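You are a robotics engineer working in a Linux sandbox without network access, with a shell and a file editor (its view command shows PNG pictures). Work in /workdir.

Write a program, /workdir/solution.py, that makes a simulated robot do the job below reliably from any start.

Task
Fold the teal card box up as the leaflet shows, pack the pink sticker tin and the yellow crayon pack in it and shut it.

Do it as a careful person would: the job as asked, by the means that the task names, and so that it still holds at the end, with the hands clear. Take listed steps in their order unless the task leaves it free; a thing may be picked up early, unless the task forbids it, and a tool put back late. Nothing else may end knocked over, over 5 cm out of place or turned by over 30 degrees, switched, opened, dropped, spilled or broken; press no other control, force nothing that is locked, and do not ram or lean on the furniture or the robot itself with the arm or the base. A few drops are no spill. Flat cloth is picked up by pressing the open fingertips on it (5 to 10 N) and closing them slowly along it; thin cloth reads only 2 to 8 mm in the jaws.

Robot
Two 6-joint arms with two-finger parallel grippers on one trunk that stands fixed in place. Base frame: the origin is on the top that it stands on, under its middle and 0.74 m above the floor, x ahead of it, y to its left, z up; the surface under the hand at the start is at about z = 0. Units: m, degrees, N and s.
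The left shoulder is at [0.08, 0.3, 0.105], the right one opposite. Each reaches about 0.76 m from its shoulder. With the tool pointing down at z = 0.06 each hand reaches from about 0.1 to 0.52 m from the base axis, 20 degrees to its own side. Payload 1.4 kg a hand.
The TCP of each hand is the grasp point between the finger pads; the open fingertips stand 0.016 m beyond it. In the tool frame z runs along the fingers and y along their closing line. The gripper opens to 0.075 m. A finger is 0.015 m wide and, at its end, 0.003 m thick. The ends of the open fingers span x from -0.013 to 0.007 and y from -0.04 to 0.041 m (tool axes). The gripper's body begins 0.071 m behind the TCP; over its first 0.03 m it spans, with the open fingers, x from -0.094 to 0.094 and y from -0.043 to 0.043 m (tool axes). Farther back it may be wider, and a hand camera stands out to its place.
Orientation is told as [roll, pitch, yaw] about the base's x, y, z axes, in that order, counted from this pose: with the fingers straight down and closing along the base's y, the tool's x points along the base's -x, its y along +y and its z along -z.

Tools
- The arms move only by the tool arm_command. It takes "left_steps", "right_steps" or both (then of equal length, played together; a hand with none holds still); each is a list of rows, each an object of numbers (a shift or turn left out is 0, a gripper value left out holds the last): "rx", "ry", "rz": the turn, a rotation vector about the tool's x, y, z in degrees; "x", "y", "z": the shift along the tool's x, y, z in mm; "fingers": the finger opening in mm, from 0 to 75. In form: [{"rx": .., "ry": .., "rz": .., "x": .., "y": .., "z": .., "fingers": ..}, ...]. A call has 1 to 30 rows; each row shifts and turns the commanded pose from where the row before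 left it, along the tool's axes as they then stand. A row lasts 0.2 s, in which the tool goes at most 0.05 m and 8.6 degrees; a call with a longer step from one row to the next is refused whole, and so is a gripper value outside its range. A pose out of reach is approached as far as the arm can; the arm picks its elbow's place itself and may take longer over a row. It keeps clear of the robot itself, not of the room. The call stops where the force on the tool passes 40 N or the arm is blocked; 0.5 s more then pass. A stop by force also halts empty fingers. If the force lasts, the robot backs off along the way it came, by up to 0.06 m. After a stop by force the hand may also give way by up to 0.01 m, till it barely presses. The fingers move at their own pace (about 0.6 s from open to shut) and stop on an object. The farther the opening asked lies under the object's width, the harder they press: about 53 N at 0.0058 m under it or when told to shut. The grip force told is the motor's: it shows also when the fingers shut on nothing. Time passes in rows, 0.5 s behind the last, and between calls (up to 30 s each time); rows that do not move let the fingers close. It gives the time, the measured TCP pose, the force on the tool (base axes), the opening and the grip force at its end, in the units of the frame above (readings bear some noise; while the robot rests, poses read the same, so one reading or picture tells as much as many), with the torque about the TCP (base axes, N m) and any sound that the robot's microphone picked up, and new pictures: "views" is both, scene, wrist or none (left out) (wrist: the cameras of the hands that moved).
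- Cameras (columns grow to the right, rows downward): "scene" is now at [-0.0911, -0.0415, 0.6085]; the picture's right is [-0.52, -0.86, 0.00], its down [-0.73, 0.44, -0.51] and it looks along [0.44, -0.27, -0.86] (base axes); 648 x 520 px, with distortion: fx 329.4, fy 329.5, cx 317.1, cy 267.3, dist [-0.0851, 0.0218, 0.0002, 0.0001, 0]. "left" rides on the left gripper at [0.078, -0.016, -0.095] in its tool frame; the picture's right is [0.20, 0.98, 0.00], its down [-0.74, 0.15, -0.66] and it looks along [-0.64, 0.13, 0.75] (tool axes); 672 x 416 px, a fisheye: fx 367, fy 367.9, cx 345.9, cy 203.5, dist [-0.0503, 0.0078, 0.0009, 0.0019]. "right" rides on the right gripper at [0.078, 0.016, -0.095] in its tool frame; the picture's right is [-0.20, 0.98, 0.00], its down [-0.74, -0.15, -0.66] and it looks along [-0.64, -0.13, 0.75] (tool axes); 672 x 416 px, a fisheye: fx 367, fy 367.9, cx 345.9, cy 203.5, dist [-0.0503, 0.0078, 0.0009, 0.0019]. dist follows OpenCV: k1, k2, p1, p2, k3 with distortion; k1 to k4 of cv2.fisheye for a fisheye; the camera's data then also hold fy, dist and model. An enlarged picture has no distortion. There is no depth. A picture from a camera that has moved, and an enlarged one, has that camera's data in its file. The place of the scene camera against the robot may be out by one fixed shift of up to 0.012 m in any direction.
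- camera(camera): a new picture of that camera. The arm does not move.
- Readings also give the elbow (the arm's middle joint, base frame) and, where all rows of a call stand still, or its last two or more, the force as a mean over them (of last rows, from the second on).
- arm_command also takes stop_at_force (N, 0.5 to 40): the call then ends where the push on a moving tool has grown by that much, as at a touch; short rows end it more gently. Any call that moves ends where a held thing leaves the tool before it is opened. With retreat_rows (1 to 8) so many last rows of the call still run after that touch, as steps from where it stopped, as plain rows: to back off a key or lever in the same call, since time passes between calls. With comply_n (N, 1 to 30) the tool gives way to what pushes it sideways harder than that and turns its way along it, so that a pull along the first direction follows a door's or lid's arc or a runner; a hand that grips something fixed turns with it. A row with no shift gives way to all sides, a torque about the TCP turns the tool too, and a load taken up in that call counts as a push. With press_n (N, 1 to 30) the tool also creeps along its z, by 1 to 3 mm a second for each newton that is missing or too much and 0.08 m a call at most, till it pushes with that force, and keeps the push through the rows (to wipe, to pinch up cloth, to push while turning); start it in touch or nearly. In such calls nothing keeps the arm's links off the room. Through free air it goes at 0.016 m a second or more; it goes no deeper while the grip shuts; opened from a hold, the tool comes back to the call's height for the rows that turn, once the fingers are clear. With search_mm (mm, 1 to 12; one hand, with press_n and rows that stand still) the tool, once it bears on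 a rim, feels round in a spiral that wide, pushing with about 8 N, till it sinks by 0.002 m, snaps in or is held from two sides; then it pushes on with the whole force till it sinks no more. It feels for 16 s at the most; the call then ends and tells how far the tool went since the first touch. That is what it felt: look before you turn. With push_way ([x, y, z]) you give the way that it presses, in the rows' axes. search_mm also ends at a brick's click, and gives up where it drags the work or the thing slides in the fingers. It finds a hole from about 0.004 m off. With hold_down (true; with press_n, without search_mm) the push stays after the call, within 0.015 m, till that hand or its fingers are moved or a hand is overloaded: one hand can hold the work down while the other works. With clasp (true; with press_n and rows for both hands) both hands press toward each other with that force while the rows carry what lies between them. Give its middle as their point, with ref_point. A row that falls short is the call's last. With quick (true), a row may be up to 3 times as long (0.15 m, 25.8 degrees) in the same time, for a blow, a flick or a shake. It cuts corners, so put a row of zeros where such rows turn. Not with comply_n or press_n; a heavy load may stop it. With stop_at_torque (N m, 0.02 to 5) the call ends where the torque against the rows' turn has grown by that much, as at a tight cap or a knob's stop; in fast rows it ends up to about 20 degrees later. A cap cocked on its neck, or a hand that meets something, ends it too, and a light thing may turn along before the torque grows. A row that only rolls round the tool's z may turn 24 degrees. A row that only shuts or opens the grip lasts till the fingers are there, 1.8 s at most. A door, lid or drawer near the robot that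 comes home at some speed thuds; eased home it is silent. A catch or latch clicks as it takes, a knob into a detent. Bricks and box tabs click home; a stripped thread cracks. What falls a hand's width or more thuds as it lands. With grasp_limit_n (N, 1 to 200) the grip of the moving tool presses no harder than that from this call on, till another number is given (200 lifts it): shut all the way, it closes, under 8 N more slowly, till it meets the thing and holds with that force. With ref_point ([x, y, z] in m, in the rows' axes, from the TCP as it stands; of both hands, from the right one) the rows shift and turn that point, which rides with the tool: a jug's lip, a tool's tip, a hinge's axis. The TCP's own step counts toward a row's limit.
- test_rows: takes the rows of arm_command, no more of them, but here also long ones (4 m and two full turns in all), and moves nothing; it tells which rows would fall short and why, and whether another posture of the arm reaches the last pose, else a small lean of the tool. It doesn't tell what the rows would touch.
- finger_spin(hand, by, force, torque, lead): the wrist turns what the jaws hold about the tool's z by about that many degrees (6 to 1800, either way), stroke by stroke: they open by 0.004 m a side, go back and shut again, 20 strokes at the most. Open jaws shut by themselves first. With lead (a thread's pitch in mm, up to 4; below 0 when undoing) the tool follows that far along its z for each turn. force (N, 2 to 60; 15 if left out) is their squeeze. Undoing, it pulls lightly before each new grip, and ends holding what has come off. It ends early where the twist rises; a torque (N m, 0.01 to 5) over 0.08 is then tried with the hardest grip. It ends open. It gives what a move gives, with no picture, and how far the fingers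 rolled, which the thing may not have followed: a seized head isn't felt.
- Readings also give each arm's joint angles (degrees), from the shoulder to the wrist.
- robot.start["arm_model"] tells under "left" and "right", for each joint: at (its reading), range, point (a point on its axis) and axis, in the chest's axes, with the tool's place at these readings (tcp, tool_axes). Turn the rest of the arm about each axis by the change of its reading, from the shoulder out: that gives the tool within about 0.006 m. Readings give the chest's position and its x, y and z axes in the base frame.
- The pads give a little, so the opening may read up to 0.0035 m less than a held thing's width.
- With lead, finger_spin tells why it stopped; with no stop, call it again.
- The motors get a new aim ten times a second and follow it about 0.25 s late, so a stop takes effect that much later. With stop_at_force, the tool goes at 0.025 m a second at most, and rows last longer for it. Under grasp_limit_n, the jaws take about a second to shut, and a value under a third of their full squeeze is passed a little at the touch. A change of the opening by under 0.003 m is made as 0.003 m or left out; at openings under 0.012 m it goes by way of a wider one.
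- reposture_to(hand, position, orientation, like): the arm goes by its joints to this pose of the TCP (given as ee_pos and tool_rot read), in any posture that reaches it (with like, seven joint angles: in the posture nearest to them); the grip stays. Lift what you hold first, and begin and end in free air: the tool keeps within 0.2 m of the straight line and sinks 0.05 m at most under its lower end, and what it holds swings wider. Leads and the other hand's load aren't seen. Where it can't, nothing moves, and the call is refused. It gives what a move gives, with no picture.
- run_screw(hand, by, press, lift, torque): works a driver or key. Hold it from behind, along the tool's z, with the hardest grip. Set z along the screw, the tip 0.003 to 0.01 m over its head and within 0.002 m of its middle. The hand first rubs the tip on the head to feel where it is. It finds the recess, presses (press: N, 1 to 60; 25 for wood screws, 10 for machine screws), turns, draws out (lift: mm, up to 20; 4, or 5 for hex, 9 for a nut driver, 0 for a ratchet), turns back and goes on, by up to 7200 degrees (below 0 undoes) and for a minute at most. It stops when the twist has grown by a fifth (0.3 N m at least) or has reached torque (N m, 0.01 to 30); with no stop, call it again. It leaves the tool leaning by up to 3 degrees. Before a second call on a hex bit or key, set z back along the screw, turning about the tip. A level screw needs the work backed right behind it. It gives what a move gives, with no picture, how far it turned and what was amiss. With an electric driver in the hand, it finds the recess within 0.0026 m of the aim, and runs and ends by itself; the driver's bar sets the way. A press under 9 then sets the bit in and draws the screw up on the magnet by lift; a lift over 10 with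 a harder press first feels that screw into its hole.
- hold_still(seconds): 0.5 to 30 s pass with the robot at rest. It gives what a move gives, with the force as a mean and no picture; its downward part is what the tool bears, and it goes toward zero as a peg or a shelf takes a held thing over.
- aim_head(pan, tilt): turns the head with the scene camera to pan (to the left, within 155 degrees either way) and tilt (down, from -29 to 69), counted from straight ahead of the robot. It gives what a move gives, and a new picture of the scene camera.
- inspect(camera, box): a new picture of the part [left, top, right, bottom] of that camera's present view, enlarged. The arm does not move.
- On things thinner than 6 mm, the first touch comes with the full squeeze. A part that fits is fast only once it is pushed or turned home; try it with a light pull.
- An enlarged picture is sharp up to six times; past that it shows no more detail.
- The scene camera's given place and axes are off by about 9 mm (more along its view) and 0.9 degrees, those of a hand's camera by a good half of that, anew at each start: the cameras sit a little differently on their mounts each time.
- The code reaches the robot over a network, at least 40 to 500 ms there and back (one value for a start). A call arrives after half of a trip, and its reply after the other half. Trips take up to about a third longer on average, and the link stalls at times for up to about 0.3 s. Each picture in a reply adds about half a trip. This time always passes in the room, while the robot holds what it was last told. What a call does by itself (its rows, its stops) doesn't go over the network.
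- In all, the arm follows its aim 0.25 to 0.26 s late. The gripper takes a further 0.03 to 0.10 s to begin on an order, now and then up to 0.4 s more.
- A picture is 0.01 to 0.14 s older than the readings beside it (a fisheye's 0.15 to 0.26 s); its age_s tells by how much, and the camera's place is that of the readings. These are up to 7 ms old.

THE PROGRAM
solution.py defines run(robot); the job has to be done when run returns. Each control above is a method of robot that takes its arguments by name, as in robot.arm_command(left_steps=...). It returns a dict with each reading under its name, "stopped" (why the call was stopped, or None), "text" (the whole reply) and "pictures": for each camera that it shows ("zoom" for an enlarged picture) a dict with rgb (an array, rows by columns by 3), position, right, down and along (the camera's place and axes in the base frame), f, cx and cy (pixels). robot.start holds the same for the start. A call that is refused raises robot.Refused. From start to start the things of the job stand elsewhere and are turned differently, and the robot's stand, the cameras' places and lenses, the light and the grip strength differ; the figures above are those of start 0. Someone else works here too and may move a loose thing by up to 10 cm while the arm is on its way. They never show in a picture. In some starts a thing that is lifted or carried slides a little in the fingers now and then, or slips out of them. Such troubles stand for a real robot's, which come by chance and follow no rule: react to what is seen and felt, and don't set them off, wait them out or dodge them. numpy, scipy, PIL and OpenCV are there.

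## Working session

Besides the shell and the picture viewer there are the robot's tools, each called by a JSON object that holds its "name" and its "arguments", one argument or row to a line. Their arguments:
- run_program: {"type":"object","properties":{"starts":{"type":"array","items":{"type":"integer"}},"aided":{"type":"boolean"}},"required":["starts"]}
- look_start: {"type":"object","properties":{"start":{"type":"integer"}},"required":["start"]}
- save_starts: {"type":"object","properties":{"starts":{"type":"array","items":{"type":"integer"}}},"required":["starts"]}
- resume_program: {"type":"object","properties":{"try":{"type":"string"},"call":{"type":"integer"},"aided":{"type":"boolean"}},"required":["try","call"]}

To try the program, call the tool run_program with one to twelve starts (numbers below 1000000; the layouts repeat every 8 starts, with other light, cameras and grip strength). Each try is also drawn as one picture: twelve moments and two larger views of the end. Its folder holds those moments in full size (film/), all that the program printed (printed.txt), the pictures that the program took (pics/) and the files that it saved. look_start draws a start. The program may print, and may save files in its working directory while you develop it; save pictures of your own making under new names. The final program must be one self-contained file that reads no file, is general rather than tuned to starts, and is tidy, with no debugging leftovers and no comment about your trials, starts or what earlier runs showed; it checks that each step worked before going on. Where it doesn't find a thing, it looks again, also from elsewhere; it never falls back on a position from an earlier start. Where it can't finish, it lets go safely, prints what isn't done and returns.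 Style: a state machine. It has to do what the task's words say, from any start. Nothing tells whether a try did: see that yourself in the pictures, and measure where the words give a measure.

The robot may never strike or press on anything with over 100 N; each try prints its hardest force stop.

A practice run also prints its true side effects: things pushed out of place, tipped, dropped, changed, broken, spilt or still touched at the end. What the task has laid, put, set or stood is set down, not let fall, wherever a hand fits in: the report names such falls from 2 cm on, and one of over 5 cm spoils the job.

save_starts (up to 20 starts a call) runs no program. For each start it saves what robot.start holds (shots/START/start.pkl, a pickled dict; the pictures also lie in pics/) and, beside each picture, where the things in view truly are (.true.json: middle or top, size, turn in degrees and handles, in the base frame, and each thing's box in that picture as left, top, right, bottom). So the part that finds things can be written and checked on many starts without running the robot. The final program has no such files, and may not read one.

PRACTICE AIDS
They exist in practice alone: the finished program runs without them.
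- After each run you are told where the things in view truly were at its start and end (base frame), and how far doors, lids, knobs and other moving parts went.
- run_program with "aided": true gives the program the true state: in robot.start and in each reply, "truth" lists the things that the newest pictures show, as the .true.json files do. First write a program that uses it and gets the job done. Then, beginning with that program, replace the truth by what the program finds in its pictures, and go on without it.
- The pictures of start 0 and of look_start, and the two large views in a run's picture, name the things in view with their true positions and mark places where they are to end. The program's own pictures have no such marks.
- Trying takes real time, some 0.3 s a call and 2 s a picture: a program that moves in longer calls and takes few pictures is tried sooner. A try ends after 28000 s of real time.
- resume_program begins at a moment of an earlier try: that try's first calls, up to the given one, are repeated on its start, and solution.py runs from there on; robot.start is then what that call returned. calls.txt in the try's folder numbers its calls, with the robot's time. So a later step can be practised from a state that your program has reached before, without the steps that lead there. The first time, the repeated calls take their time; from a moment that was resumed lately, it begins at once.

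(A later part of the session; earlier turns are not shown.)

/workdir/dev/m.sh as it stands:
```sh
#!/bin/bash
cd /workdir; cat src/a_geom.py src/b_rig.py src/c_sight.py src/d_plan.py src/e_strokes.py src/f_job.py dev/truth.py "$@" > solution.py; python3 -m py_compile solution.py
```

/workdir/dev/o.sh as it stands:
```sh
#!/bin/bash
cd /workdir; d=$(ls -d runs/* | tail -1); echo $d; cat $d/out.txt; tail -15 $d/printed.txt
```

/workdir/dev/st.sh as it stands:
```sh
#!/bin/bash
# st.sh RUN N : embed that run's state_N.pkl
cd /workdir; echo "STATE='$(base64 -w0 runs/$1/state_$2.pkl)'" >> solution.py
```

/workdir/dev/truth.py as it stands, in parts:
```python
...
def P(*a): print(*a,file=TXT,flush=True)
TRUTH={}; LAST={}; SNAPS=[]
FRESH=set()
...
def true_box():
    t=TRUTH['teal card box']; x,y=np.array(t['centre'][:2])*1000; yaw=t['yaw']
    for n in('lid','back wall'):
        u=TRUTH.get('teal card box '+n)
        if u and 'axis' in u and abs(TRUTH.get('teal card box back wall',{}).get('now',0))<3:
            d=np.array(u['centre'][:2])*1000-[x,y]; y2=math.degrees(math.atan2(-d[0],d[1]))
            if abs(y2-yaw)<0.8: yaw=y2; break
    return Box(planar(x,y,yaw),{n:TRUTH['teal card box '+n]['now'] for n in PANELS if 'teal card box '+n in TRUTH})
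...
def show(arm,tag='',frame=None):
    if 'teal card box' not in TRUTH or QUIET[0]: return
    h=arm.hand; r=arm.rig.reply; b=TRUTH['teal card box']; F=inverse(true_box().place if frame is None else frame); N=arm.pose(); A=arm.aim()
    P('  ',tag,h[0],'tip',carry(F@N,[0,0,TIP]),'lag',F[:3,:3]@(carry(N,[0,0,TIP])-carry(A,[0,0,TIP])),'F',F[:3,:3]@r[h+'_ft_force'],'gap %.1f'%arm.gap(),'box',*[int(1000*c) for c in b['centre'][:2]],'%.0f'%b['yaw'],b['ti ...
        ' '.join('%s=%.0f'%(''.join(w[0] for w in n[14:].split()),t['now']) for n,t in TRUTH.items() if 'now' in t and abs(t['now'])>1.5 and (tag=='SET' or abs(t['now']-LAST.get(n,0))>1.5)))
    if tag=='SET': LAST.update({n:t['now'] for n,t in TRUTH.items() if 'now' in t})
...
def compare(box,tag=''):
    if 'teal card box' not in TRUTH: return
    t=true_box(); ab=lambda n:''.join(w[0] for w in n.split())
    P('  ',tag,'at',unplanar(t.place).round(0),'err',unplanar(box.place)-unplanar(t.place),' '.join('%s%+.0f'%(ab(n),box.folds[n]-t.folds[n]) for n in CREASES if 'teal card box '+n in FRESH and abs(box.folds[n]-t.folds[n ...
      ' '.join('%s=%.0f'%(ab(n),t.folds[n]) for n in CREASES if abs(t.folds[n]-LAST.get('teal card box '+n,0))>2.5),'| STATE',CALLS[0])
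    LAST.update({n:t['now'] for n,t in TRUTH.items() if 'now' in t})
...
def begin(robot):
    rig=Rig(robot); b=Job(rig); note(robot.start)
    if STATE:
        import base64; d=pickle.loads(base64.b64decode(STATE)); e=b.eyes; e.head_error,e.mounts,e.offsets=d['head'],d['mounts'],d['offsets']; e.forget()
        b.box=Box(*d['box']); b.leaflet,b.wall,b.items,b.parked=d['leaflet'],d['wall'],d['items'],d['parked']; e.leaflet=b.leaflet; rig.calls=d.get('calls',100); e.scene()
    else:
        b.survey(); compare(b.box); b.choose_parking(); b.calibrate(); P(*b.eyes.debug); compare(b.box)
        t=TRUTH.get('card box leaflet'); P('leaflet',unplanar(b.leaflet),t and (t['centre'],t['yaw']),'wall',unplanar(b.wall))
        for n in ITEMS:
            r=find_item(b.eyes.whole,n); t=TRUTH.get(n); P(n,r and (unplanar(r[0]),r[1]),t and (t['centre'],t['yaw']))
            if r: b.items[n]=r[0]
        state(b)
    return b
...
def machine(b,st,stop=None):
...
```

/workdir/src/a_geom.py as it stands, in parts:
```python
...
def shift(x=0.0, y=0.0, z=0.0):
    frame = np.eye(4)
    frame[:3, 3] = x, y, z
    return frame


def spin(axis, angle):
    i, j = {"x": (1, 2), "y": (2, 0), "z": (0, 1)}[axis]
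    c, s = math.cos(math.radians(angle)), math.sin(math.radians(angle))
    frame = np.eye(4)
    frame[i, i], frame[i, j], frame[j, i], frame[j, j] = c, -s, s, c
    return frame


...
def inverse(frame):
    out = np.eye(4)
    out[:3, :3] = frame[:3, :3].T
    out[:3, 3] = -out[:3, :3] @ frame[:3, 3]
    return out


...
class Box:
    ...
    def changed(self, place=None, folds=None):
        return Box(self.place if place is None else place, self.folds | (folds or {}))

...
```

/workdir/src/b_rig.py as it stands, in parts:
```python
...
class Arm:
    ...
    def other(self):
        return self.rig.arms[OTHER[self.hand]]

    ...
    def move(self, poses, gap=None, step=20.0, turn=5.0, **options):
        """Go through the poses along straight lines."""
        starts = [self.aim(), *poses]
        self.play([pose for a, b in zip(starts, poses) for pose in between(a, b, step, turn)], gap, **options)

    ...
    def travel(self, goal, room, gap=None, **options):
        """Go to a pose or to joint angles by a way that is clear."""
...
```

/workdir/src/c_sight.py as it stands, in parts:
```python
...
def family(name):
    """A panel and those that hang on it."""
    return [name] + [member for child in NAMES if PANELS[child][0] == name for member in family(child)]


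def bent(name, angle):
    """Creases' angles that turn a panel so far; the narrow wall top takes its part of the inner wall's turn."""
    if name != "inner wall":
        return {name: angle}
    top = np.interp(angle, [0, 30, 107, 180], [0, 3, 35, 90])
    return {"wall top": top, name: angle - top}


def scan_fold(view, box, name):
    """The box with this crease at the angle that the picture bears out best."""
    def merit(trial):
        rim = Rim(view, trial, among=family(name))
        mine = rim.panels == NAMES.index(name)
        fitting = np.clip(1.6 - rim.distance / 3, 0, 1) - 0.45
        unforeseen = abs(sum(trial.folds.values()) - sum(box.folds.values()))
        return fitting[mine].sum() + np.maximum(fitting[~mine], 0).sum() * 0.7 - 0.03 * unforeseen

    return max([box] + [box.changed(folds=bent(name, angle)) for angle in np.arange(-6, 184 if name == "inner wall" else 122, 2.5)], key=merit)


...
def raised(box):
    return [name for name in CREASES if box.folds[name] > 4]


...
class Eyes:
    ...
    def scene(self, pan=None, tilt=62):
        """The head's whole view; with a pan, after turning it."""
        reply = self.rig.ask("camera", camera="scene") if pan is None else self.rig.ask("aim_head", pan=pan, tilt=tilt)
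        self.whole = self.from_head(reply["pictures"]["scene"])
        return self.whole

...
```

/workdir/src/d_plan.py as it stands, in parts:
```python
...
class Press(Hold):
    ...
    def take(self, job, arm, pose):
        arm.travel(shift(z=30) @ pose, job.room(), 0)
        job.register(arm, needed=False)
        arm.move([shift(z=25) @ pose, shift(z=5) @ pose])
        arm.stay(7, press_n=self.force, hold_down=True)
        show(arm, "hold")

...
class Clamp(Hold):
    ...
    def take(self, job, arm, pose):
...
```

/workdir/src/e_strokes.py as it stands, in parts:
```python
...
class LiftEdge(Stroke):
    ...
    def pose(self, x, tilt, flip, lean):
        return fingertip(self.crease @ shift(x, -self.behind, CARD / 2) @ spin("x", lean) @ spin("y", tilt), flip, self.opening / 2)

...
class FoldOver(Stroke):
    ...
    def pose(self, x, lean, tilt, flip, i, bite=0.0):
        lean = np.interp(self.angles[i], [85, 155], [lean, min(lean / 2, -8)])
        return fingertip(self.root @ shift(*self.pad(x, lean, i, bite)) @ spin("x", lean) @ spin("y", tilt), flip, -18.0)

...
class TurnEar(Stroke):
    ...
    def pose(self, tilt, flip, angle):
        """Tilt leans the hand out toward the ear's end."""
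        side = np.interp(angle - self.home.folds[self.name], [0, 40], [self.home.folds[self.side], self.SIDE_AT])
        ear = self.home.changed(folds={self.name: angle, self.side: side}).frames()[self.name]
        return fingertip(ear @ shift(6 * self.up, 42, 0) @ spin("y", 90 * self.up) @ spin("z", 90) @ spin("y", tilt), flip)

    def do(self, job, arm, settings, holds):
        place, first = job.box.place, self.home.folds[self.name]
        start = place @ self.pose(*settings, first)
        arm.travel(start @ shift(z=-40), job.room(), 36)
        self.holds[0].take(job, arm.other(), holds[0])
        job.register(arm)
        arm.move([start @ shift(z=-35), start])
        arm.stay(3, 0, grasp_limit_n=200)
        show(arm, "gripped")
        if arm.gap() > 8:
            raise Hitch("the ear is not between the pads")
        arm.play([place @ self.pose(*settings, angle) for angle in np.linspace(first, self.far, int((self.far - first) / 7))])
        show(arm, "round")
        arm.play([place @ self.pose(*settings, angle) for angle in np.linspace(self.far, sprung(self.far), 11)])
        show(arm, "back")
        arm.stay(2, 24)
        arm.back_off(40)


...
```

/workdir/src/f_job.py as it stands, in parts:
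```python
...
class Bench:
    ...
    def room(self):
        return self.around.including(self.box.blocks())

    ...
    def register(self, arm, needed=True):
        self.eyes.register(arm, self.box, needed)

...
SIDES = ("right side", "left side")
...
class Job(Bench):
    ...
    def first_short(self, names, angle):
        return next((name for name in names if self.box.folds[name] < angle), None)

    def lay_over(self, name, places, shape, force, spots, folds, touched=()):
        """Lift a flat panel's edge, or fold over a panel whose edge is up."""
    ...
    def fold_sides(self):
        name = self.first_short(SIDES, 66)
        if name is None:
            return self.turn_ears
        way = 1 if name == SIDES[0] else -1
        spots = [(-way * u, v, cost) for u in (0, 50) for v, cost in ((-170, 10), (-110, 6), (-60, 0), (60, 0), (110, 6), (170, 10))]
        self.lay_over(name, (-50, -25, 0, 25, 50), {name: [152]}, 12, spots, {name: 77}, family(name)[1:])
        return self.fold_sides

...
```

```bash
cd /workdir; grep -H -A3 -E '(press|over) .*[rl]s=1[3-9][0-9]' runs/0[2-5]*/out.txt | grep -E '[rl]s=' | sed 's/runs.//; s/_start..out.txt//' | cut -c1-170 | tail -60; grep -A22 -m1 -n 'RollInner' runs/044_start6/out.txt | cut -c1-200
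```

```text
025:over l tip [ 56.2 -58.5  29.2] lag [6.2 7.7 3.2] F [ 1.3  4.9 12.3] gap 49.6 box 276 -117 -2 0 lfe=-9 rfe=-4 ls=140 rs=80 lbe=-9 rbe=-4
025:press l tip [ 56.  -64.1  18.5] lag [5.9 2.1 0.3] F [ 0.4  1.1 13.7] gap 49.6 box 276 -117 -2 0 lfe=-67 rfe=-4 ls=158 rs=80 lbe=-67 rbe=-4
025-  .0 l tip [-46.1  49.8  43.1] lag [-0.4  4.4 -8.1] F [ 0.9 -1.6  2.1] gap 49.6 box 276 -117 -2 0 lfe=-32 rfe=-4 ls=132 rs=80 lbe=-32 rbe=-4
025-  .4 l tip [-77.9  47.   52.9] lag [-0.4  2.6 -9.3] F [ 0.1 -2.3  0. ] gap 49.6 box 276 -117 -2 0 lfe=-32 rfe=-4 ls=88 rs=80 lbe=-32 rbe=-4
025-  .8 l tip [-100.8   44.2   47.6] lag [ 0.6  0.7 -8. ] F [ 0.2 -0.5  0.8] gap 49.6 box 276 -117 -2 0 lfe=-32 rfe=-4 ls=83 rs=80 lbe=-32 rbe=-4
050:over r tip [-26.7 -41.   25.8] lag [-1.7 14.7 -2.4] F [-1.8  4.8  2.6] gap 36.0 box 224 -125 1 0 rs=133
050:press r tip [-25.8 -42.8  22.7] lag [-0.8 12.9  0.1] F [-1.7  2.8 11.8] gap 36.0 box 224 -125 1 0 rbe=-8 rs=139 rfe=-8
052:over r tip [-53.4 -49.1  30.8] lag [-3.4  6.1 -0.6] F [-2.6  4.3  5.4] gap 36.0 box 291 105 3 0 rs=73 ls=135
052:press r tip [-53.7 -51.7  27.3] lag [-3.6  3.5 -0.1] F [ 0.7  2.4 11.9] gap 36.0 box 291 105 3 0 lbe=-14 lfe=-14 rs=73 ls=142
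054:   over r tip [-50.6 -44.9  28.9] lag [-0.6 12.2 -0.5] F [-2.7  4.3  8.1] gap 36.0 box 223 -124 0 0 rbe=-2 rs=136 rfe=-2
054:   press r tip [-50.  -46.1  26.6] lag [ 0.  10.9  0.2] F [-0.8 -0.3 10.9] gap 36.0 box 223 -124 0 0 rbe=-11 rs=140 rfe=-11
054-   look 368 0.99 at [ 223. -124.    0.] err [-5.   3.3  1.6]  | rs=77 | STATE 73
054:   over r tip [-52.3 -48.4  32.9] lag [-2.3  8.2 -0. ] F [-2.9  4.   3.6] gap 36.0 box 297 110 2 0 ls=135
054:   press r tip [-52.6 -51.8  28.2] lag [-2.6  4.7 -0. ] F [ 2.7  1.7 12.4] gap 36.0 box 297 110 2 0 lfe=-17 ls=143 lbe=-17
054-   look 467 0.93 at [297. 110.   2.] err [-11.3   4.3   1.3] lbe+4 | ls=78 lfe=-4 lbe=-4 | STATE 119
2:-- RollInnerWall 11.4 right (-45, -24, 1) [array([90.4, 20. , 33.5]), array([ 75., -76.,  83.])] call 1
3-hold l tip [82.2 21.  35.9] lag [-2.9  0.1  0.1] F [ 0.3 -0.1 12.9] gap 2.0 box 287 80 -8 0 rs=91 lfe=82 rfe=88
4-down r tip [-48.  -67.1  35.8] lag [ 1.7  3.2 10.7] F [-2.5 -4.8 22.9] gap 36.4 box 288 80 -8 0 iw=108 wt=21 rs=91 fw=90 lfe=90 rfe=90
5-squeezed r tip [-47.5 -73.1  36.3] lag [ 2.1  6.4 11.2] F [-3.1 -2.9 23.7] gap 27.2 box 288 80 -8 0 ls=84 iw=111 wt=28 rs=91 fw=89 lfe=90 rfe=90
6-pressed l tip [ 69.3 -74.9  60.5] lag [-1.   0.5 -0.2] F [-0.3  1.3 21. ] gap 0.0 box 288 80 -8 0 ls=88 iw=120 wt=60 rs=88 fw=90 lfe=90 rfe=90
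7-SOUND heard click, click
8-pressed l tip [ 68.  -72.   51.6] lag [-2.2  3.4 -0.1] F [-2.   1.1 27.8] gap 0.0 box 288 80 -8 0 ls=89 iw=96 wt=83 rs=89 fw=90 lfe=90 rfe=90
9-SET r tip [  21.1 -485.3  238. ] lag [ 0.6  0.9 -0.5] F [ 0.3  0.6 -0.7] gap 30.3 box 288 80 -8 0 lbe=82 rbe=84 ls=89 iw=91 wt=88 rs=89 fw=90 lfe=90 rfe=90
10-MOVE to [268.  40.  22.] 12.895572809000086
11--- Carry 20.0 left  [] call 28
12-gripped l tip [84.5 -0.6 33.3] lag [-0.7  1.3 -0.2] F [-1.9  1.9 -0.3] gap 2.4 box 295 81 -8 0 
13-SET l tip [101.4 351.4 237. ] lag [ 0.7 -1.2 -1.5] F [-0.3  0.6 -0.5] gap 36.4 box 273 39 21 0 lbe=82 rbe=84 ls=89 iw=91 wt=88 rs=89 fw=90 lfe=90 rfe=90
14--- LiftEdge 20.0 left (-18, 0, 1) [] call 36
15-lean 1.0 -1.06
16-pinch l tip [-21.3  17.5  -3.5] lag [-3.2 -6.2  0.4] F [ 3.5 -1.8 27. ] gap 48.3 box 275 41 21 0 
17-Traceback (most recent call last):
18-  File "solution.py", line 1035, in run
19-    try: main(begin(robot))
20-         ~~~~^^^^^^^^^^^^^^
21-  File "solution.py", line 1086, in main
22-    for n in 'right lid wing','left lid wing','lid flap': lidpart(b,n)
23-                                                          ~~~~~~~^^^^^
24-  File "solution.py", line 1082, in lidpart
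```

```bash
cd /workdir; python3 - <<'E'
import re
p='dev/truth.py'; s=open(p).read()
s=s.replace("F=inverse(true_box().place if frame is None else frame)","F=inverse(GAUGE[0]@true_box().place if frame is None else frame)")
s=s.replace("    t=true_box(); ab=lambda","    t=true_box(); GAUGE[0]=box.place@inverse(t.place); ab=lambda")
s=s.replace("TRUTH={}; LAST={};","GAUGE=[np.eye(4)]; TRUTH={}; LAST={};")
s=s.replace("rig.calls=d.get('calls',100); e.scene()","rig.calls=d.get('calls',100); e.scene(); compare(b.box)")
open(p,'w').write(s)
p='src/f_job.py'; s=open(p).read()
s=s.replace("self.lay_over(name, (-50, -25, 0, 25, 50), {name: [152]}, 12, spots, {name: 77}, family(name)[1:])",
 "ears = family(name)[1:]\n        self.lay_over(name, (-30, -15, 0, 15, 30), {name: [168]}, 18, spots, {name: 86} | dict.fromkeys(ears, -35), ears)")
s=s.replace("name = self.first_short(SIDES, 66)","name = self.first_short(SIDES, 80)")
open(p,'w').write(s)
p='src/c_sight.py'; s=open(p).read()
s=s.replace('''    return max([box] + [box.changed(folds=bent(name, angle)) for angle in np.arange(-6, 184 if name == "inner wall" else 122, 2.5)], key=merit)''',
'''    angles = np.arange(-66 if name.endswith("ear") else -6, 184 if name == "inner wall" else 122, 2.5)
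    return max([box] + [box.changed(folds=bent(name, angle)) for angle in angles], key=merit)''')
s=s.replace("if box.folds[name] > 4]","if abs(box.folds[name]) > 4]")
open(p,'w').write(s)
E
cat > /tmp/x.py <<'E'

def main(b):
    machine(b,b.fold_sides,'turn_ears')
E
dev/m.sh /tmp/x.py; dev/st.sh 054_start6 51
```

```text
(no output)
```

{"name": "resume_program", "arguments": {
  "try": "054_start6",
  "call": 51,
  "aided": true
}}

```text
start 6: the program ran to its end; ended at 451 s after 107 calls; force stops 0; side effects: none; picture: runs/056_start6/film.png
truly, at the start (base frame, m): teal card box middle [0.214, -0.122, 0.002], turned 1.0 degrees; pink sticker tin middle [0.169, -0.439, 0.009], turned 30.0 degrees; teal card box inside top [0.214, -0.12, 0.003], turned 1.0 degrees; yellow crayon pack middle [0.328, -0.404, 0.008], turned 32.0 degrees; teal card box right lid wing middle [0.321, 0.099, 0.002], turned to 0.0 degrees (shut 90.0, open 0.0); teal card box lid flap middle [0.211, 0.196, 0.002], turned to 0.0 degrees (shut 90.0, open 0.0); teal card box lid middle [0.212, 0.095, 0.002], turned to 0.0 degrees (shut 90.0, open 0.0); teal card box right back ear middle [0.334, -0.013, 0.002], turned to 0.0 degrees (shut 90.0, open 0.0); card box leaflet middle [0.515, -0.027, 0.133], turned -98.0 degrees; teal card box left lid wing middle [0.102, 0.097, 0.002], turned to 0.0 degrees (shut 90.0, open 0.0); teal card box back wall middle [0.213, -0.011, 0.002], turned to -0.0 degrees (shut 90.0, open 0.0); teal card box inner wall middle [0.216, -0.297, 0.002], turned to -0.0 degrees (shut 90.0, open 0.0); teal card box wall top middle [0.216, -0.265, 0.002], turned to -0.0 degrees (shut 90.0, open 0.0); teal card box left front ear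 middle [0.095, -0.231, 0.002], turned to -0.0 degrees (shut 90.0, open 0.0); teal card box right side middle [0.335, -0.12, 0.002], turned to -0.0 degrees (shut 90.0, open 0.0); teal card box front wall middle [0.215, -0.232, 0.002], turned to -0.0 degrees (shut 90.0, open 0.0)
truly, at the end (base frame, m): teal card box middle [0.299, 0.106, 0.002], turned 4.0 degrees; pink sticker tin middle [0.169, -0.439, 0.009], turned 30.0 degrees; teal card box inside top [0.299, 0.108, 0.003], turned 4.0 degrees; yellow crayon pack middle [0.328, -0.404, 0.008], turned 32.0 degrees; teal card box left lid wing middle [0.175, 0.318, 0.002], turned to 0.5 degrees (shut 90.0, open 0.0); teal card box lid flap middle [0.278, 0.423, 0.002], turned to 0.0 degrees (shut 90.0, open 0.0); teal card box lid middle [0.285, 0.322, 0.002], turned to -0.1 degrees (shut 90.0, open 0.0); teal card box left back ear middle [0.184, 0.203, 0.029], turned to -27.5 degrees (shut 90.0, open 0.0); teal card box right lid wing middle [0.394, 0.333, 0.002], turned to 0.1 degrees (shut 90.0, open 0.0); teal card box back wall middle [0.292, 0.217, 0.002], turned to 0.1 degrees (shut 90.0, open 0.0)
truly, parts that move: teal card box right lid wing turns from 90 (shut) to 0 (open) degrees: 0 at the start, 0 to 0.1 on the way, 0.1 at the end; teal card box lid flap turns from 90 (shut) to 0 (open) degrees: 0 at the start, 0 to 0 on the way, 0 at the end; teal card box lid turns from 90 (shut) to 0 (open) degrees: 0 at the start, -0.2 to 0.3 on the way, -0.1 at the end; teal card box right back ear turns from 90 (shut) to 0 (open) degrees: 0 at the start, -30.1 to 0.2 on the way, -12.8 at the end; teal card box left lid wing turns from 90 (shut) to 0 (open) degrees: 0 at the start, 0 to 0.5 on the way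, 0.5 at the end; teal card box back wall turns from 90 (shut) to 0 (open) degrees: -0 at the start, -0 to 0.4 on the way, 0.1 at the end; teal card box inner wall turns from 90 (shut) to 0 (open) degrees: -0 at the start, -0 to -0 on the way, -0 at the end; teal card box wall top turns from 90 (shut) to 0 (open) degrees: -0 at the start, -0 to -0 on the way, -0 at the end
```

```bash
cd /workdir; dev/o.sh | cut -c1-190
```

```text
runs/056_start6
    at [ 223. -124.    0.] err [-5.6  3.3  1.8]  |  | STATE 52
-- FoldOver right side 9.4 right (-30, -15, 0, -1) [array([-50.,  60.,   3.])] call 52
   hold l tip [-49.2  60.7   3.7] lag [0.2 0.2 0.1] F [-5.4  2.8 19.4] gap 0.0 box 223 -124 0 0 rs=10
   error 2.1
   over r tip [-29.8 -49.3  22.8] lag [ 0.2 12.4  5.3] F [-3.4  1.8 22.1] gap 36.0 box 223 -124 0 0 rfe=-15 rs=143 rbe=-15
   press r tip [-29.7 -49.6  21.9] lag [ 0.2 12.1  0.2] F [-2.7  1.3 19.6] gap 36.0 box 223 -124 0 0 rfe=-30 rs=148 rbe=-30
   look 402 1.00 at [ 223. -124.    0.] err [-5.1  3.   1.4]  | rs=82 rfe=-13 rbe=-13 | STATE 76
MOVE [277.9 119.    1.7] 8.9
-- Carry  16.6 left  [] call 76
   gripped l tip [94.1 38.6 34.3] lag [ 1.  -1.4  1.1] F [ 2.8 -4.3  3.7] gap 2.4 box 226 -124 0 0 
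   look 400 0.99 at [293. 111.   1.] err [-10.8   4.7   1.5]  |  | STATE 87
-- LiftEdge left side 20.0 left (0, 0, -1) [] call 87
   pinch l tip [ 1.8 26.9 -1.1] lag [ 1.8 -2.6  0.2] F [-2.6  5.8 24.6] gap 67.0 box 293 111 1 0 
   roll l tip [ 0.9 22.1 18.3] lag [ 0.8 -1.4 -5.2] F [1.  0.2 0.3] gap 45.6 box 290 111 0 0 ls=6
   look 400 0.99 at [291. 112.   0.] err [-11.2   4.2   1.5]  | ls=6 | STATE 102
-- LiftEdge left side 20.0 left (0, 0, -1) [] call 102
   pinch l tip [ 2.9 27.5 -0.7] lag [ 2.8 -2.   0.2] F [-3.1  3.3 24. ] gap 64.9 box 290 112 0 0 
   roll l tip [ 2.8 25.  18.3] lag [ 2.7  1.4 -5. ] F [1.1 1.5 1.8] gap 47.3 box 291 112 0 0 ls=9
   look 399 0.99 at [294. 112.   1.] err [-11.5   4.8   1.3]  | ls=9 | STATE 117
-- FoldOver left side 15.8 right (-30, -30, -12, 1) [array([50., 60.,  3.])] call 117
   hold l tip [48.1 58.3  2.9] lag [-1.9 -1.7 -0. ] F [-1.5  3.5 17.1] gap 0.0 box 294 112 1 0 
   error 3.8
   over r tip [-30.5 -59.4  19.8] lag [-0.5  1.9 -1.4] F [-0.2  0.7  0.9] gap 36.0 box 297 109 3 0 
   press r tip [-31.6 -59.    4.8] lag [-1.4  2.2  0.1] F [-2.2  4.4 18.8] gap 36.0 box 297 109 3 0 
   look 400 0.99 at [297. 109.   3.] err [-11.6   4.6   1.2]  |  | STATE 138
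-- FoldOver left side 15.8 right (-30, -30, -12, 1) [array([50., 60.,  3.])] call 138
   hold l tip [47.7 59.1  2.8] lag [-2.3 -0.9 -0. ] F [-1.6  3.4 17.2] gap 0.0 box 297 109 2 0 
   error 3.4
   over r tip [-32.2 -53.1  26.8] lag [-2.2  8.1  5.9] F [-2.9  6.2 17.1] gap 36.0 box 299 106 4 0 lfe=-17 ls=144 lbe=-17
   press r tip [-31.8 -56.2  21.8] lag [-1.9  5.1 -0. ] F [-1.   4.2 14.4] gap 36.0 box 299 106 4 0 lfe=-50 ls=153 lbe=-50
   look 517 0.99 at [299. 106.   4.] err [-10.5   5.3   1.6]  | ls=84 lfe=-28 lbe=-28 | STATE 158
```

```bash
cd /workdir; python3 - <<'E'
p='src/e_strokes.py'; s=open(p).read()
s=s.replace('''        """Tilt leans the hand out toward the ear's end."""''','''        """Tilt leans the hand out toward the ear's end. An ear that is bent back stands askew between the open fingers."""''')
s=s.replace('''ear @ shift(6 * self.up, 42, 0) @ spin("y", 90 * self.up)''','''ear @ shift(6 * self.up, 42, 0) @ spin("x", max(-angle, 0)) @ spin("y", 90 * self.up)''')
s=s.replace('''        place, first = job.box.place, self.home.folds[self.name]
        start = place @ self.pose(*settings, first)
        arm.travel(start @ shift(z=-40), job.room(), 36)
        self.holds[0].take(job, arm.other(), holds[0])
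        job.register(arm)
        arm.move([start @ shift(z=-35), start])
''','''        place, first = job.box.place, max(self.home.folds[self.name], 0)
        start = place @ self.pose(*settings, self.home.folds[self.name])
        arm.travel(start @ shift(z=-40), job.room(), 40)
        self.holds[0].take(job, arm.other(), holds[0])
        job.register(arm)
        arm.move([start @ shift(z=-35), start, start, place @ self.pose(*settings, first)])
''')
open(p,'w').write(s)
E
cat > /tmp/x.py <<'E'

def main(b):
    pass
E
dev/m.sh /tmp/x.py
```

```text
(no output)
```

{"name": "run_program", "arguments": {
  "starts": [0,1,3,7],
  "aided": true
}}

```text
start 0: the program ran to its end; ended at 8 s after 3 calls; force stops 0; side effects: none; picture: runs/057_start0/film.png
truly, at the start (base frame, m): teal card box middle [0.156, -0.147, 0.002], turned 5.0 degrees; pink sticker tin middle [0.079, -0.51, 0.009], turned -1.0 degrees; teal card box inside top [0.156, -0.145, 0.003], turned 5.0 degrees; yellow crayon pack middle [0.233, -0.492, 0.008], turned -22.0 degrees; teal card box inner wall middle [0.172, -0.321, 0.002], turned to -0.0 degrees (shut 90.0, open 0.0); teal card box wall top middle [0.169, -0.289, 0.002], turned to -0.0 degrees (shut 90.0, open 0.0); teal card box right lid wing middle [0.244, 0.082, 0.002], turned to 0.0 degrees (shut 90.0, open 0.0); teal card box front wall middle [0.166, -0.257, 0.002], turned to -0.0 degrees (shut 90.0, open 0.0); teal card box left front ear middle [0.046, -0.265, 0.002], turned to -0.0 degrees (shut 90.0, open 0.0); teal card box lid flap middle [0.126, 0.169, 0.002], turned to 0.0 degrees (shut 90.0, open 0.0); teal card box right front ear middle [0.286, -0.243, 0.002], turned to -0.0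 degrees (shut 90.0, open 0.0); teal card box lid middle [0.136, 0.069, 0.002], turned to 0.0 degrees (shut 90.0, open 0.0); teal card box right back ear middle [0.266, -0.028, 0.002], turned to 0.0 degrees (shut 90.0, open 0.0); teal card box left side middle [0.036, -0.158, 0.002], turned to 0.0 degrees (shut 90.0, open 0.0); teal card box back wall middle [0.145, -0.036, 0.002], turned to -0.0 degrees (shut 90.0, open 0.0); teal card box right side middle [0.276, -0.135, 0.002], turned to -0.0 degrees (shut 90.0, open 0.0)
truly, at the end (base frame, m): teal card box middle [0.156, -0.147, 0.002], turned 5.0 degrees; pink sticker tin middle [0.079, -0.51, 0.009], turned -1.0 degrees; teal card box inside top [0.156, -0.145, 0.003], turned 5.0 degrees; yellow crayon pack middle [0.233, -0.492, 0.008], turned -22.0 degrees; teal card box inner wall middle [0.172, -0.321, 0.002], turned to -0.0 degrees (shut 90.0, open 0.0); teal card box wall top middle [0.169, -0.289, 0.002], turned to -0.0 degrees (shut 90.0, open 0.0); teal card box front wall middle [0.166, -0.257, 0.002], turned to -0.0 degrees (shut 90.0, open 0.0); teal card box left front ear middle [0.046, -0.265, 0.002], turned to -0.0 degrees (shut 90.0, open 0.0); teal card box right front ear middle [0.286, -0.243, 0.002], turned to -0.0 degrees (shut 90.0, open 0.0); teal card box lid flap middle [0.126, 0.169, 0.002], turned to 0.0 degrees (shut 90.0, open 0.0); teal card box left side middle [0.036, -0.158, 0.002], turned to 0.0 degrees (shut 90.0, open 0.0); teal card box right side middle [0.276, -0.135, 0.002], turned to -0.0 degrees (shut 90.0, open 0.0)
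truly, parts that move: teal card box inner wall turns from 90 (shut) to 0 (open) degrees: -0 at the start, -0 to -0 on the way, -0 at the end; teal card box wall top turns from 90 (shut) to 0 (open) degrees: -0 at the start, -0 to -0 on the way, -0 at the end; teal card box right lid wing turns from 90 (shut) to 0 (open) degrees: 0 at the start, 0 to 0 on the way, 0 at the end; teal card box front wall turns from 90 (shut) to 0 (open) degrees: -0 at the start, -0 to -0 on the way, -0 at the end; teal card box left front ear turns from 90 (shut) to 0 (open) degrees: -0 at the start, -0 to -0 on the way, -0 at the end; teal card box lid flap turns from 90 (shut) to 0 (open) degrees: 0 at the start, 0 to 0 on the way, 0 at the end; teal card box right front ear turns from 90 (shut) to 0 (open) degrees: -0 at the start, -0 to -0 on the way, -0 at the end; teal card box lid turns from 90 (shut) to 0 (open) degrees: 0 at the start, 0 to 0 on the way, 0 at the end

start 1: the program ran to its end; ended at 140 s after 38 calls; force stops 0; side effects: none; picture: runs/057_start1/film.png
truly, at the start (base frame, m): teal card box middle [0.189, 0.108, 0.002], turned 38.0 degrees; pink sticker tin middle [0.04, -0.155, 0.009], turned -18.0 degrees; teal card box inside top [0.188, 0.11, 0.003], turned 38.0 degrees; yellow crayon pack middle [0.303, -0.127, 0.008], turned 34.0 degrees; card box leaflet middle [0.497, 0.256, 0.133], turned -96.0 degrees; teal card box right side middle [0.284, 0.183, 0.002], turned to -0.0 degrees (shut 90.0, open 0.0); teal card box right back ear middle [0.217, 0.267, 0.002], turned to 0.0 degrees (shut 90.0, open 0.0); teal card box right front ear middle [0.35, 0.098, 0.002], turned to -0.0 degrees (shut 90.0, open 0.0); teal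 card box right lid wing middle [0.139, 0.349, 0.002], turned to 0.0 degrees (shut 90.0, open 0.0); teal card box inner wall middle [0.297, -0.029, 0.002], turned to -0.0 degrees (shut 90.0, open 0.0); teal card box back wall middle [0.12, 0.195, 0.002], turned to -0.0 degrees (shut 90.0, open 0.0); teal card box front wall middle [0.257, 0.021, 0.002], turned to -0.0 degrees (shut 90.0, open 0.0); teal card box wall top middle [0.277, -0.004, 0.002], turned to -0.0 degrees (shut 90.0, open 0.0); teal card box left front ear middle [0.161, -0.051, 0.002], turned to -0.0 degrees (shut 90.0, open 0.0); teal card box lid middle [0.055, 0.278, 0.002], turned to -0.0 degrees (shut 90.0, open 0.0); teal card box left side middle [0.094, 0.034, 0.002], turned to 0.0 degrees (shut 90.0, open 0.0)
truly, at the end (base frame, m): teal card box middle [0.189, 0.108, 0.002], turned 38.0 degrees; pink sticker tin middle [0.04, -0.155, 0.009], turned -18.0 degrees; teal card box inside top [0.188, 0.11, 0.003], turned 38.0 degrees; yellow crayon pack middle [0.303, -0.127, 0.008], turned 34.0 degrees; teal card box lid flap middle [-0.007, 0.358, 0.002], turned to 0.0 degrees (shut 90.0, open 0.0); teal card box right lid wing middle [0.139, 0.349, 0.002], turned to 0.0 degrees (shut 90.0, open 0.0); panda lid middle [0.054, -0.79, 0.02], turned -90.0 degrees; teal card box lid middle [0.055, 0.278, 0.002], turned to -0.0 degrees (shut 90.0, open 0.0); steel tea strainer middle [0.169, -0.79, 0.033], turned -90.0 degrees; teal card box right back ear middle [0.217, 0.267, 0.002], turned to 0.0 degrees (shut 90.0, open 0.0); teal card box left lid wing middle [-0.033, 0.213, 0.002], turned to 0.0 degrees (shut 90.0, open 0.0); pink tea beaker middle [0.284, -0.79, 0.045], turned -90.0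 degrees; teal card box back wall middle [0.12, 0.195, 0.002], turned to -0.0 degrees (shut 90.0, open 0.0); yellow sugar lid middle [0.054, -0.895, 0.015], turned -90.0 degrees
truly, parts that move: teal card box right side turns from 90 (shut) to 0 (open) degrees: -0 at the start, -0 to -0 on the way, -0 at the end; teal card box right back ear turns from 90 (shut) to 0 (open) degrees: 0 at the start, 0 to 0 on the way, 0 at the end; teal card box right front ear turns from 90 (shut) to 0 (open) degrees: -0 at the start, -0 to -0 on the way, -0 at the end; teal card box right lid wing turns from 90 (shut) to 0 (open) degrees: 0 at the start, 0 to 0 on the way, 0 at the end; teal card box inner wall turns from 90 (shut) to 0 (open) degrees: -0 at the start, -0 to -0 on the way, -0 at the end; teal card box back wall turns from 90 (shut) to 0 (open) degrees: -0 at the start, -0 to -0 on the way, -0 at the end; teal card box front wall turns from 90 (shut) to 0 (open) degrees: -0 at the start, -0 to -0 on the way, -0 at the end; teal card box wall top turns from 90 (shut) to 0 (open) degrees: -0 at the start, -0 to -0 on the way, -0 at the end

start 3: the program ran to its end; ended at 132 s after 37 calls; force stops 0; side effects: none; picture: runs/057_start3/film.png
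truly, at the start (base frame, m): teal card box middle [0.19, 0.111, 0.002], turned -8.0 degrees; pink sticker tin middle [0.059, -0.168, 0.009], turned 31.0 degrees; teal card box inside top [0.19, 0.113, 0.003], turned -8.0 degrees; yellow crayon pack middle [0.21, -0.225, 0.008], turned 27.0 degrees; card box leaflet middle [0.52, 0.224, 0.133], turned -87.0 degrees; teal card box right lid wing middle [0.329, 0.313, 0.002], turned to 0.0 degrees (shut 90.0, open 0.0); teal card box right back ear middle [0.324, 0.201, 0.002], turned to 0.0 degrees (shut 90.0, open 0.0); teal card box lid middle [0.221, 0.325, 0.002], turned to 0.0 degrees (shut 90.0, open 0.0); teal card box back wall middle [0.206, 0.221, 0.002], turned to -0.0 degrees (shut 90.0, open 0.0); teal card box lid flap middle [0.235, 0.425, 0.002], turned to 0.0 degrees (shut 90.0, open 0.0); teal card box right side middle [0.309, 0.094, 0.002], turned to -0.0 degrees (shut 90.0, open 0.0); teal card box left lid wing middle [0.113, 0.344, 0.002], turned to 0.0 degrees (shut 90.0, open 0.0); teal card box right front ear middle [0.294, -0.012, 0.002], turned to -0.0 degrees (shut 90.0, open 0.0); teal card box left back ear middle [0.086, 0.235, 0.002], turned to 0.0 degrees (shut 90.0, open 0.0); teal card box inner wall middle [0.165, -0.062, 0.002], turned to -0.0 degrees (shut 90.0, open 0.0); teal card box wall top middle [0.17, -0.03, 0.002], turned to -0.0 degrees (shut 90.0, open 0.0)
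truly, at the end (base frame, m): teal card box middle [0.19, 0.111, 0.002], turned -8.0 degrees; pink sticker tin middle [0.059, -0.168, 0.009], turned 31.0 degrees; teal card box inside top [0.19, 0.113, 0.003], turned -8.0 degrees; yellow crayon pack middle [0.21, -0.225, 0.008], turned 27.0 degrees; teal card box left lid wing middle [0.113, 0.344, 0.002], turned to 0.0 degrees (shut 90.0, open 0.0); teal card box lid flap middle [0.235, 0.425, 0.002], turned to 0.0 degrees (shut 90.0, open 0.0); panda lid middle [0.054, -0.79, 0.02], turned -90.0 degrees; teal card box lid middle [0.221, 0.325, 0.002], turned to 0.0 degrees (shut 90.0, open 0.0); steel tea strainer middle [0.169, -0.79, 0.033], turned -90.0 degrees; teal card box left back ear middle [0.086, 0.235, 0.002], turned to 0.0 degrees (shut 90.0, open 0.0); pink tea beaker middle [0.284, -0.79, 0.045], turned -90.0 degrees; teal card box back wall middle [0.206, 0.221, 0.002], turned to -0.0 degrees (shut 90.0, open 0.0); teal card box right lid wing middle [0.329, 0.313, 0.002], turned to 0.0 degrees (shut 90.0, open 0.0); yellow sugar lid middle [0.054, -0.895, 0.015], turned -90.0 degrees; teal card box left side middle [0.07, 0.128, 0.002], turned to 0.0 degrees (shut 90.0, open 0.0)
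truly, parts that move: teal card box right lid wing turns from 90 (shut) to 0 (open) degrees: 0 at the start, 0 to 0 on the way, 0 at the end; teal card box right back ear turns from 90 (shut) to 0 (open) degrees: 0 at the start, 0 to 0 on the way, 0 at the end; teal card box lid turns from 90 (shut) to 0 (open) degrees: 0 at the start, 0 to 0 on the way, 0 at the end; teal card box back wall turns from 90 (shut) to 0 (open) degrees: -0 at the start, -0 to -0 on the way, -0 at the end; teal card box lid flap turns from 90 (shut) to 0 (open) degrees: 0 at the start, 0 to 0 on the way, 0 at the end; teal card box right side turns from 90 (shut) to 0 (open) degrees: -0 at the start, -0 to -0 on the way, -0 at the end; teal card box left lid wing turns from 90 (shut) to 0 (open) degrees: 0 at the start, 0 to 0 on the way, 0 at the end; teal card box right front ear turns from 90 (shut) to 0 (open) degrees: -0 at the start, -0 to -0 on the way, -0 at the end

start 7: the program ran to its end; ended at 137 s after 38 calls; force stops 0; side effects: none; picture: runs/057_start7/film.png
truly, at the start (base frame, m): teal card box middle [0.261, -0.219, 0.002], turned 52.0 degrees; pink sticker tin middle [0.365, -0.549, 0.009], turned 10.0 degrees; teal card box inside top [0.26, -0.218, 0.003], turned 52.0 degrees; yellow crayon pack middle [0.508, -0.425, 0.008], turned 57.0 degrees; teal card box left front ear middle [0.273, -0.38, 0.002], turned to -0.0 degrees (shut 90.0, open 0.0); teal card box left side middle [0.188, -0.315, 0.002], turned to 0.0 degrees (shut 90.0, open 0.0); teal card box left back ear middle [0.103, -0.249, 0.002], turned to 0.0 degrees (shut 90.0, open 0.0); teal card box front wall middle [0.349, -0.287, 0.002], turned to -0.0 degrees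 (shut 90.0, open 0.0); card box leaflet middle [0.46, -0.025, 0.133], turned -54.0 degrees; teal card box wall top middle [0.375, -0.307, 0.002], turned to -0.0 degrees (shut 90.0, open 0.0); teal card box right lid wing middle [0.154, 0.002, 0.002], turned to 0.0 degrees (shut 90.0, open 0.0); teal card box inner wall middle [0.4, -0.326, 0.002], turned to -0.0 degrees (shut 90.0, open 0.0); teal card box right back ear middle [0.25, -0.058, 0.002], turned to 0.0 degrees (shut 90.0, open 0.0); teal card box back wall middle [0.174, -0.151, 0.002], turned to -0.0 degrees (shut 90.0, open 0.0); teal card box left lid wing middle [0.021, -0.171, 0.002], turned to 0.0 degrees (shut 90.0, open 0.0); teal card box right side middle [0.335, -0.124, 0.002], turned to -0.0 degrees (shut 90.0, open 0.0)
truly, at the end (base frame, m): teal card box middle [0.261, -0.219, 0.002], turned 52.0 degrees; pink sticker tin middle [0.365, -0.549, 0.009], turned 10.0 degrees; teal card box inside top [0.26, -0.218, 0.003], turned 52.0 degrees; yellow crayon pack middle [0.508, -0.425, 0.008], turned 57.0 degrees; teal card box right lid wing middle [0.154, 0.002, 0.002], turned to 0.0 degrees (shut 90.0, open 0.0); card box leaflet middle [0.46, -0.025, 0.133], turned -54.0 degrees; teal card box left side middle [0.188, -0.315, 0.002], turned to 0.0 degrees (shut 90.0, open 0.0); teal card box right back ear middle [0.25, -0.058, 0.002], turned to 0.0 degrees (shut 90.0, open 0.0); teal card box left front ear middle [0.273, -0.38, 0.002], turned to -0.0 degrees (shut 90.0, open 0.0); teal card box left back ear middle [0.103, -0.249, 0.002], turned to 0.0 degrees (shut 90.0, open 0.0); teal card box right side middle [0.335, -0.124, 0.002], turned to -0.0 degrees (shut 90.0, open 0.0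); teal card box lid middle [0.09, -0.087, 0.002], turned to 0.0 degrees (shut 90.0, open 0.0); teal card box lid flap middle [0.01, -0.025, 0.002], turned to 0.0 degrees (shut 90.0, open 0.0); teal card box left lid wing middle [0.021, -0.171, 0.002], turned to 0.0 degrees (shut 90.0, open 0.0); teal card box back wall middle [0.174, -0.151, 0.002], turned to -0.0 degrees (shut 90.0, open 0.0); teal card box front wall middle [0.349, -0.287, 0.002], turned to -0.0 degrees (shut 90.0, open 0.0)
truly, parts that move: teal card box left front ear turns from 90 (shut) to 0 (open) degrees: -0 at the start, -0 to -0 on the way, -0 at the end; teal card box left side turns from 90 (shut) to 0 (open) degrees: 0 at the start, 0 to 0 on the way, 0 at the end; teal card box left back ear turns from 90 (shut) to 0 (open) degrees: 0 at the start, 0 to 0 on the way, 0 at the end; teal card box front wall turns from 90 (shut) to 0 (open) degrees: -0 at the start, -0 to -0 on the way, -0 at the end; teal card box wall top turns from 90 (shut) to 0 (open) degrees: -0 at the start, -0 to -0 on the way, -0 at the end; teal card box right lid wing turns from 90 (shut) to 0 (open) degrees: 0 at the start, 0 to 0 on the way, 0 at the end; teal card box inner wall turns from 90 (shut) to 0 (open) degrees: -0 at the start, -0 to -0 on the way, -0 at the end; teal card box right back ear turns from 90 (shut) to 0 (open) degrees: 0 at the start, 0 to 0 on the way, 0 at the end
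```

```bash
cd /workdir; for d in $(ls -d runs/* | tail -4); do echo $d; cut -c1-190 $d/out.txt; done
```

```text
runs/057_start0
    at [ 156. -147.    5.] err [13.7 -9.4 -0.2]  |  | STATE 1
STOPPED call 3 stopped in row 21 (left hand): the arm was blocked; the commanded pose is now the measured one {'left_ee_pos': [0.1459, 0.5442, 0.1899], 'left_ft_force': [-0.3, -0.1, 0.8], 'l
Traceback (most recent call last):
  File "solution.py", line 1782, in run
    try: main(begin(robot))
              ~~~~~^^^^^^^
  File "solution.py", line 1774, in begin
    b.survey(); compare(b.box); b.choose_parking(); b.calibrate(); P(*b.eyes.debug); compare(b.box)
                                                    ~~~~~~~~~~~^^
  File "solution.py", line 1500, in calibrate
    self.park()
    ~~~~~~~~~^^
  File "solution.py", line 1482, in park
    arm.travel(self.parked[arm.hand], self.room())
    ~~~~~~~~~~^^^^^^^^^^^^^^^^^^^^^^^^^^^^^^^^^^^^
  File "solution.py", line 1796, in travel
    try: _travel(s,*a,**k)
         ~~~~~~~^^^^^^^^^^
  File "solution.py", line 475, in travel
    self.play(pose_at(self.hand, np.vstack([joint_line(a, b, 5.0)[1:] for a, b in zip(way, way[1:])])), gap, **options)
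    ~~~~~~~~~^^^^^^^^^^^^^^^^^^^^^^^^^^^^^^^^^^^^^^^^^^^^^^^^^^^^^^^^^^^^^^^^^^^^^^^^^^^^^^^^^^^^^^^^^^^^^^^^^^^^^^^^^^
  File "solution.py", line 1789, in play
    if not n or len(poses)<=n or 'press_n' in k or SLOW[1]: return _play(s,poses,gaps,**k)
                                                                   ~~~~~^^^^^^^^^^^^^^^^^^
  File "solution.py", line 420, in play
    raise Hitch(f"{self.hand} arm: {trouble}")
<run_path>.Hitch: left arm: stopped in row 21 (left hand): the arm was blocked; the commanded pose is now the measured one

runs/057_start1
    at [189. 108.  38.] err [-3.3 -6.8 -0.6]  |  | STATE 1
mount left [-0.1 -1.3  7.7] [ 0.   0.3 -0.  -0.3]
mount right [ 2.  -0.4 -1.1] [ 0.  0.  0. -0.]
solve [17.9  4.2  0.5  0.4  0.7 -0.6 -1.1  0.5 -1.4 -0.1  0.2 -0.6 -1.2 -1.4  0. ] rms [0.4 0.2 0.2 1.4 1.2 1.2]
    at [189. 108.  38.] err [12.  -1.1 -0.2]  |  | STATE 38
leaflet [509.4 254.4 -96.2] ([0.497, 0.256, 0.133], -96.0) wall [691.8 244.5  -0.3]
pink sticker tin (array([  53.5, -156.1,  160.8]), np.float64(3.4961337096707568)) ([0.04, -0.155, 0.009], -18.0)
yellow crayon pack (array([ 315.8, -127.6,   34.7]), np.float64(1.6550695480100106)) ([0.303, -0.127, 0.008], 34.0)
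runs/057_start3
    at [190. 111.  -8.] err [ 2.2 -3.8 -1.1]  |  | STATE 1
mount left [ 4.1 -0.6 -8.6] [-0.1  0.2  0.2 -0.2]
mount right [-4.9 -1.2  0.7] [ 0.   0.2 -0.  -0.2]
solve [ 2.8 -0.8  2.7  1.3  0.6  0.   1.5 -0.3  2.3  1.7  0.3 -0.5 -1.4 -1.3 -3.4] rms [0.4 0.4 0.2 0.9 1.  1. ]
    at [190. 111.  -8.] err [-0.5  1.5  1.5]  |  | STATE 37
leaflet [517.4 234.6 -86.1] ([0.52, 0.224, 0.133], -87.0) wall [676.9 246.    1.2]
pink sticker tin (array([  67.8, -172.4,   31.3]), np.float64(2.8718806405362955)) ([0.059, -0.168, 0.009], 31.0)
yellow crayon pack (array([ 219.6, -222.7,   28.8]), np.float64(0.9853580585505227)) ([0.21, -0.225, 0.008], 27.0)
runs/057_start7
    at [ 261. -219.   52.] err [-2.6  5.9  1. ]  |  | STATE 1
mount left [1.2 0.  0.3] [-0.   0.1  0.  -0.2]
mount right [-1.1  0.1  0.7] [ 0.   0.2 -0.  -0.2]
solve [-11.5   0.3  -1.4  -0.8   0.3   0.5   1.2   0.5   1.4  -1.   -0.1   0.5   2.7   0.9  -2.1] rms [0.5 0.2 0.2 0.7 0.8 1.1]
    at [ 261. -219.   52.] err [-10.7  -2.4  -0.7]  |  | STATE 38
leaflet [451.8 -26.6 -54.9] ([0.46, -0.025, 0.133], -54.0) wall [624.3  26.9  43.5]
pink sticker tin (array([ 349. , -552.5,   -4.4]), np.float64(14.435952692539264)) ([0.365, -0.549, 0.009], 10.0)
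yellow crayon pack (array([ 496.7, -430.5,   57. ]), np.float64(3.1420216507531062)) ([0.508, -0.425, 0.008], 57.0)
```

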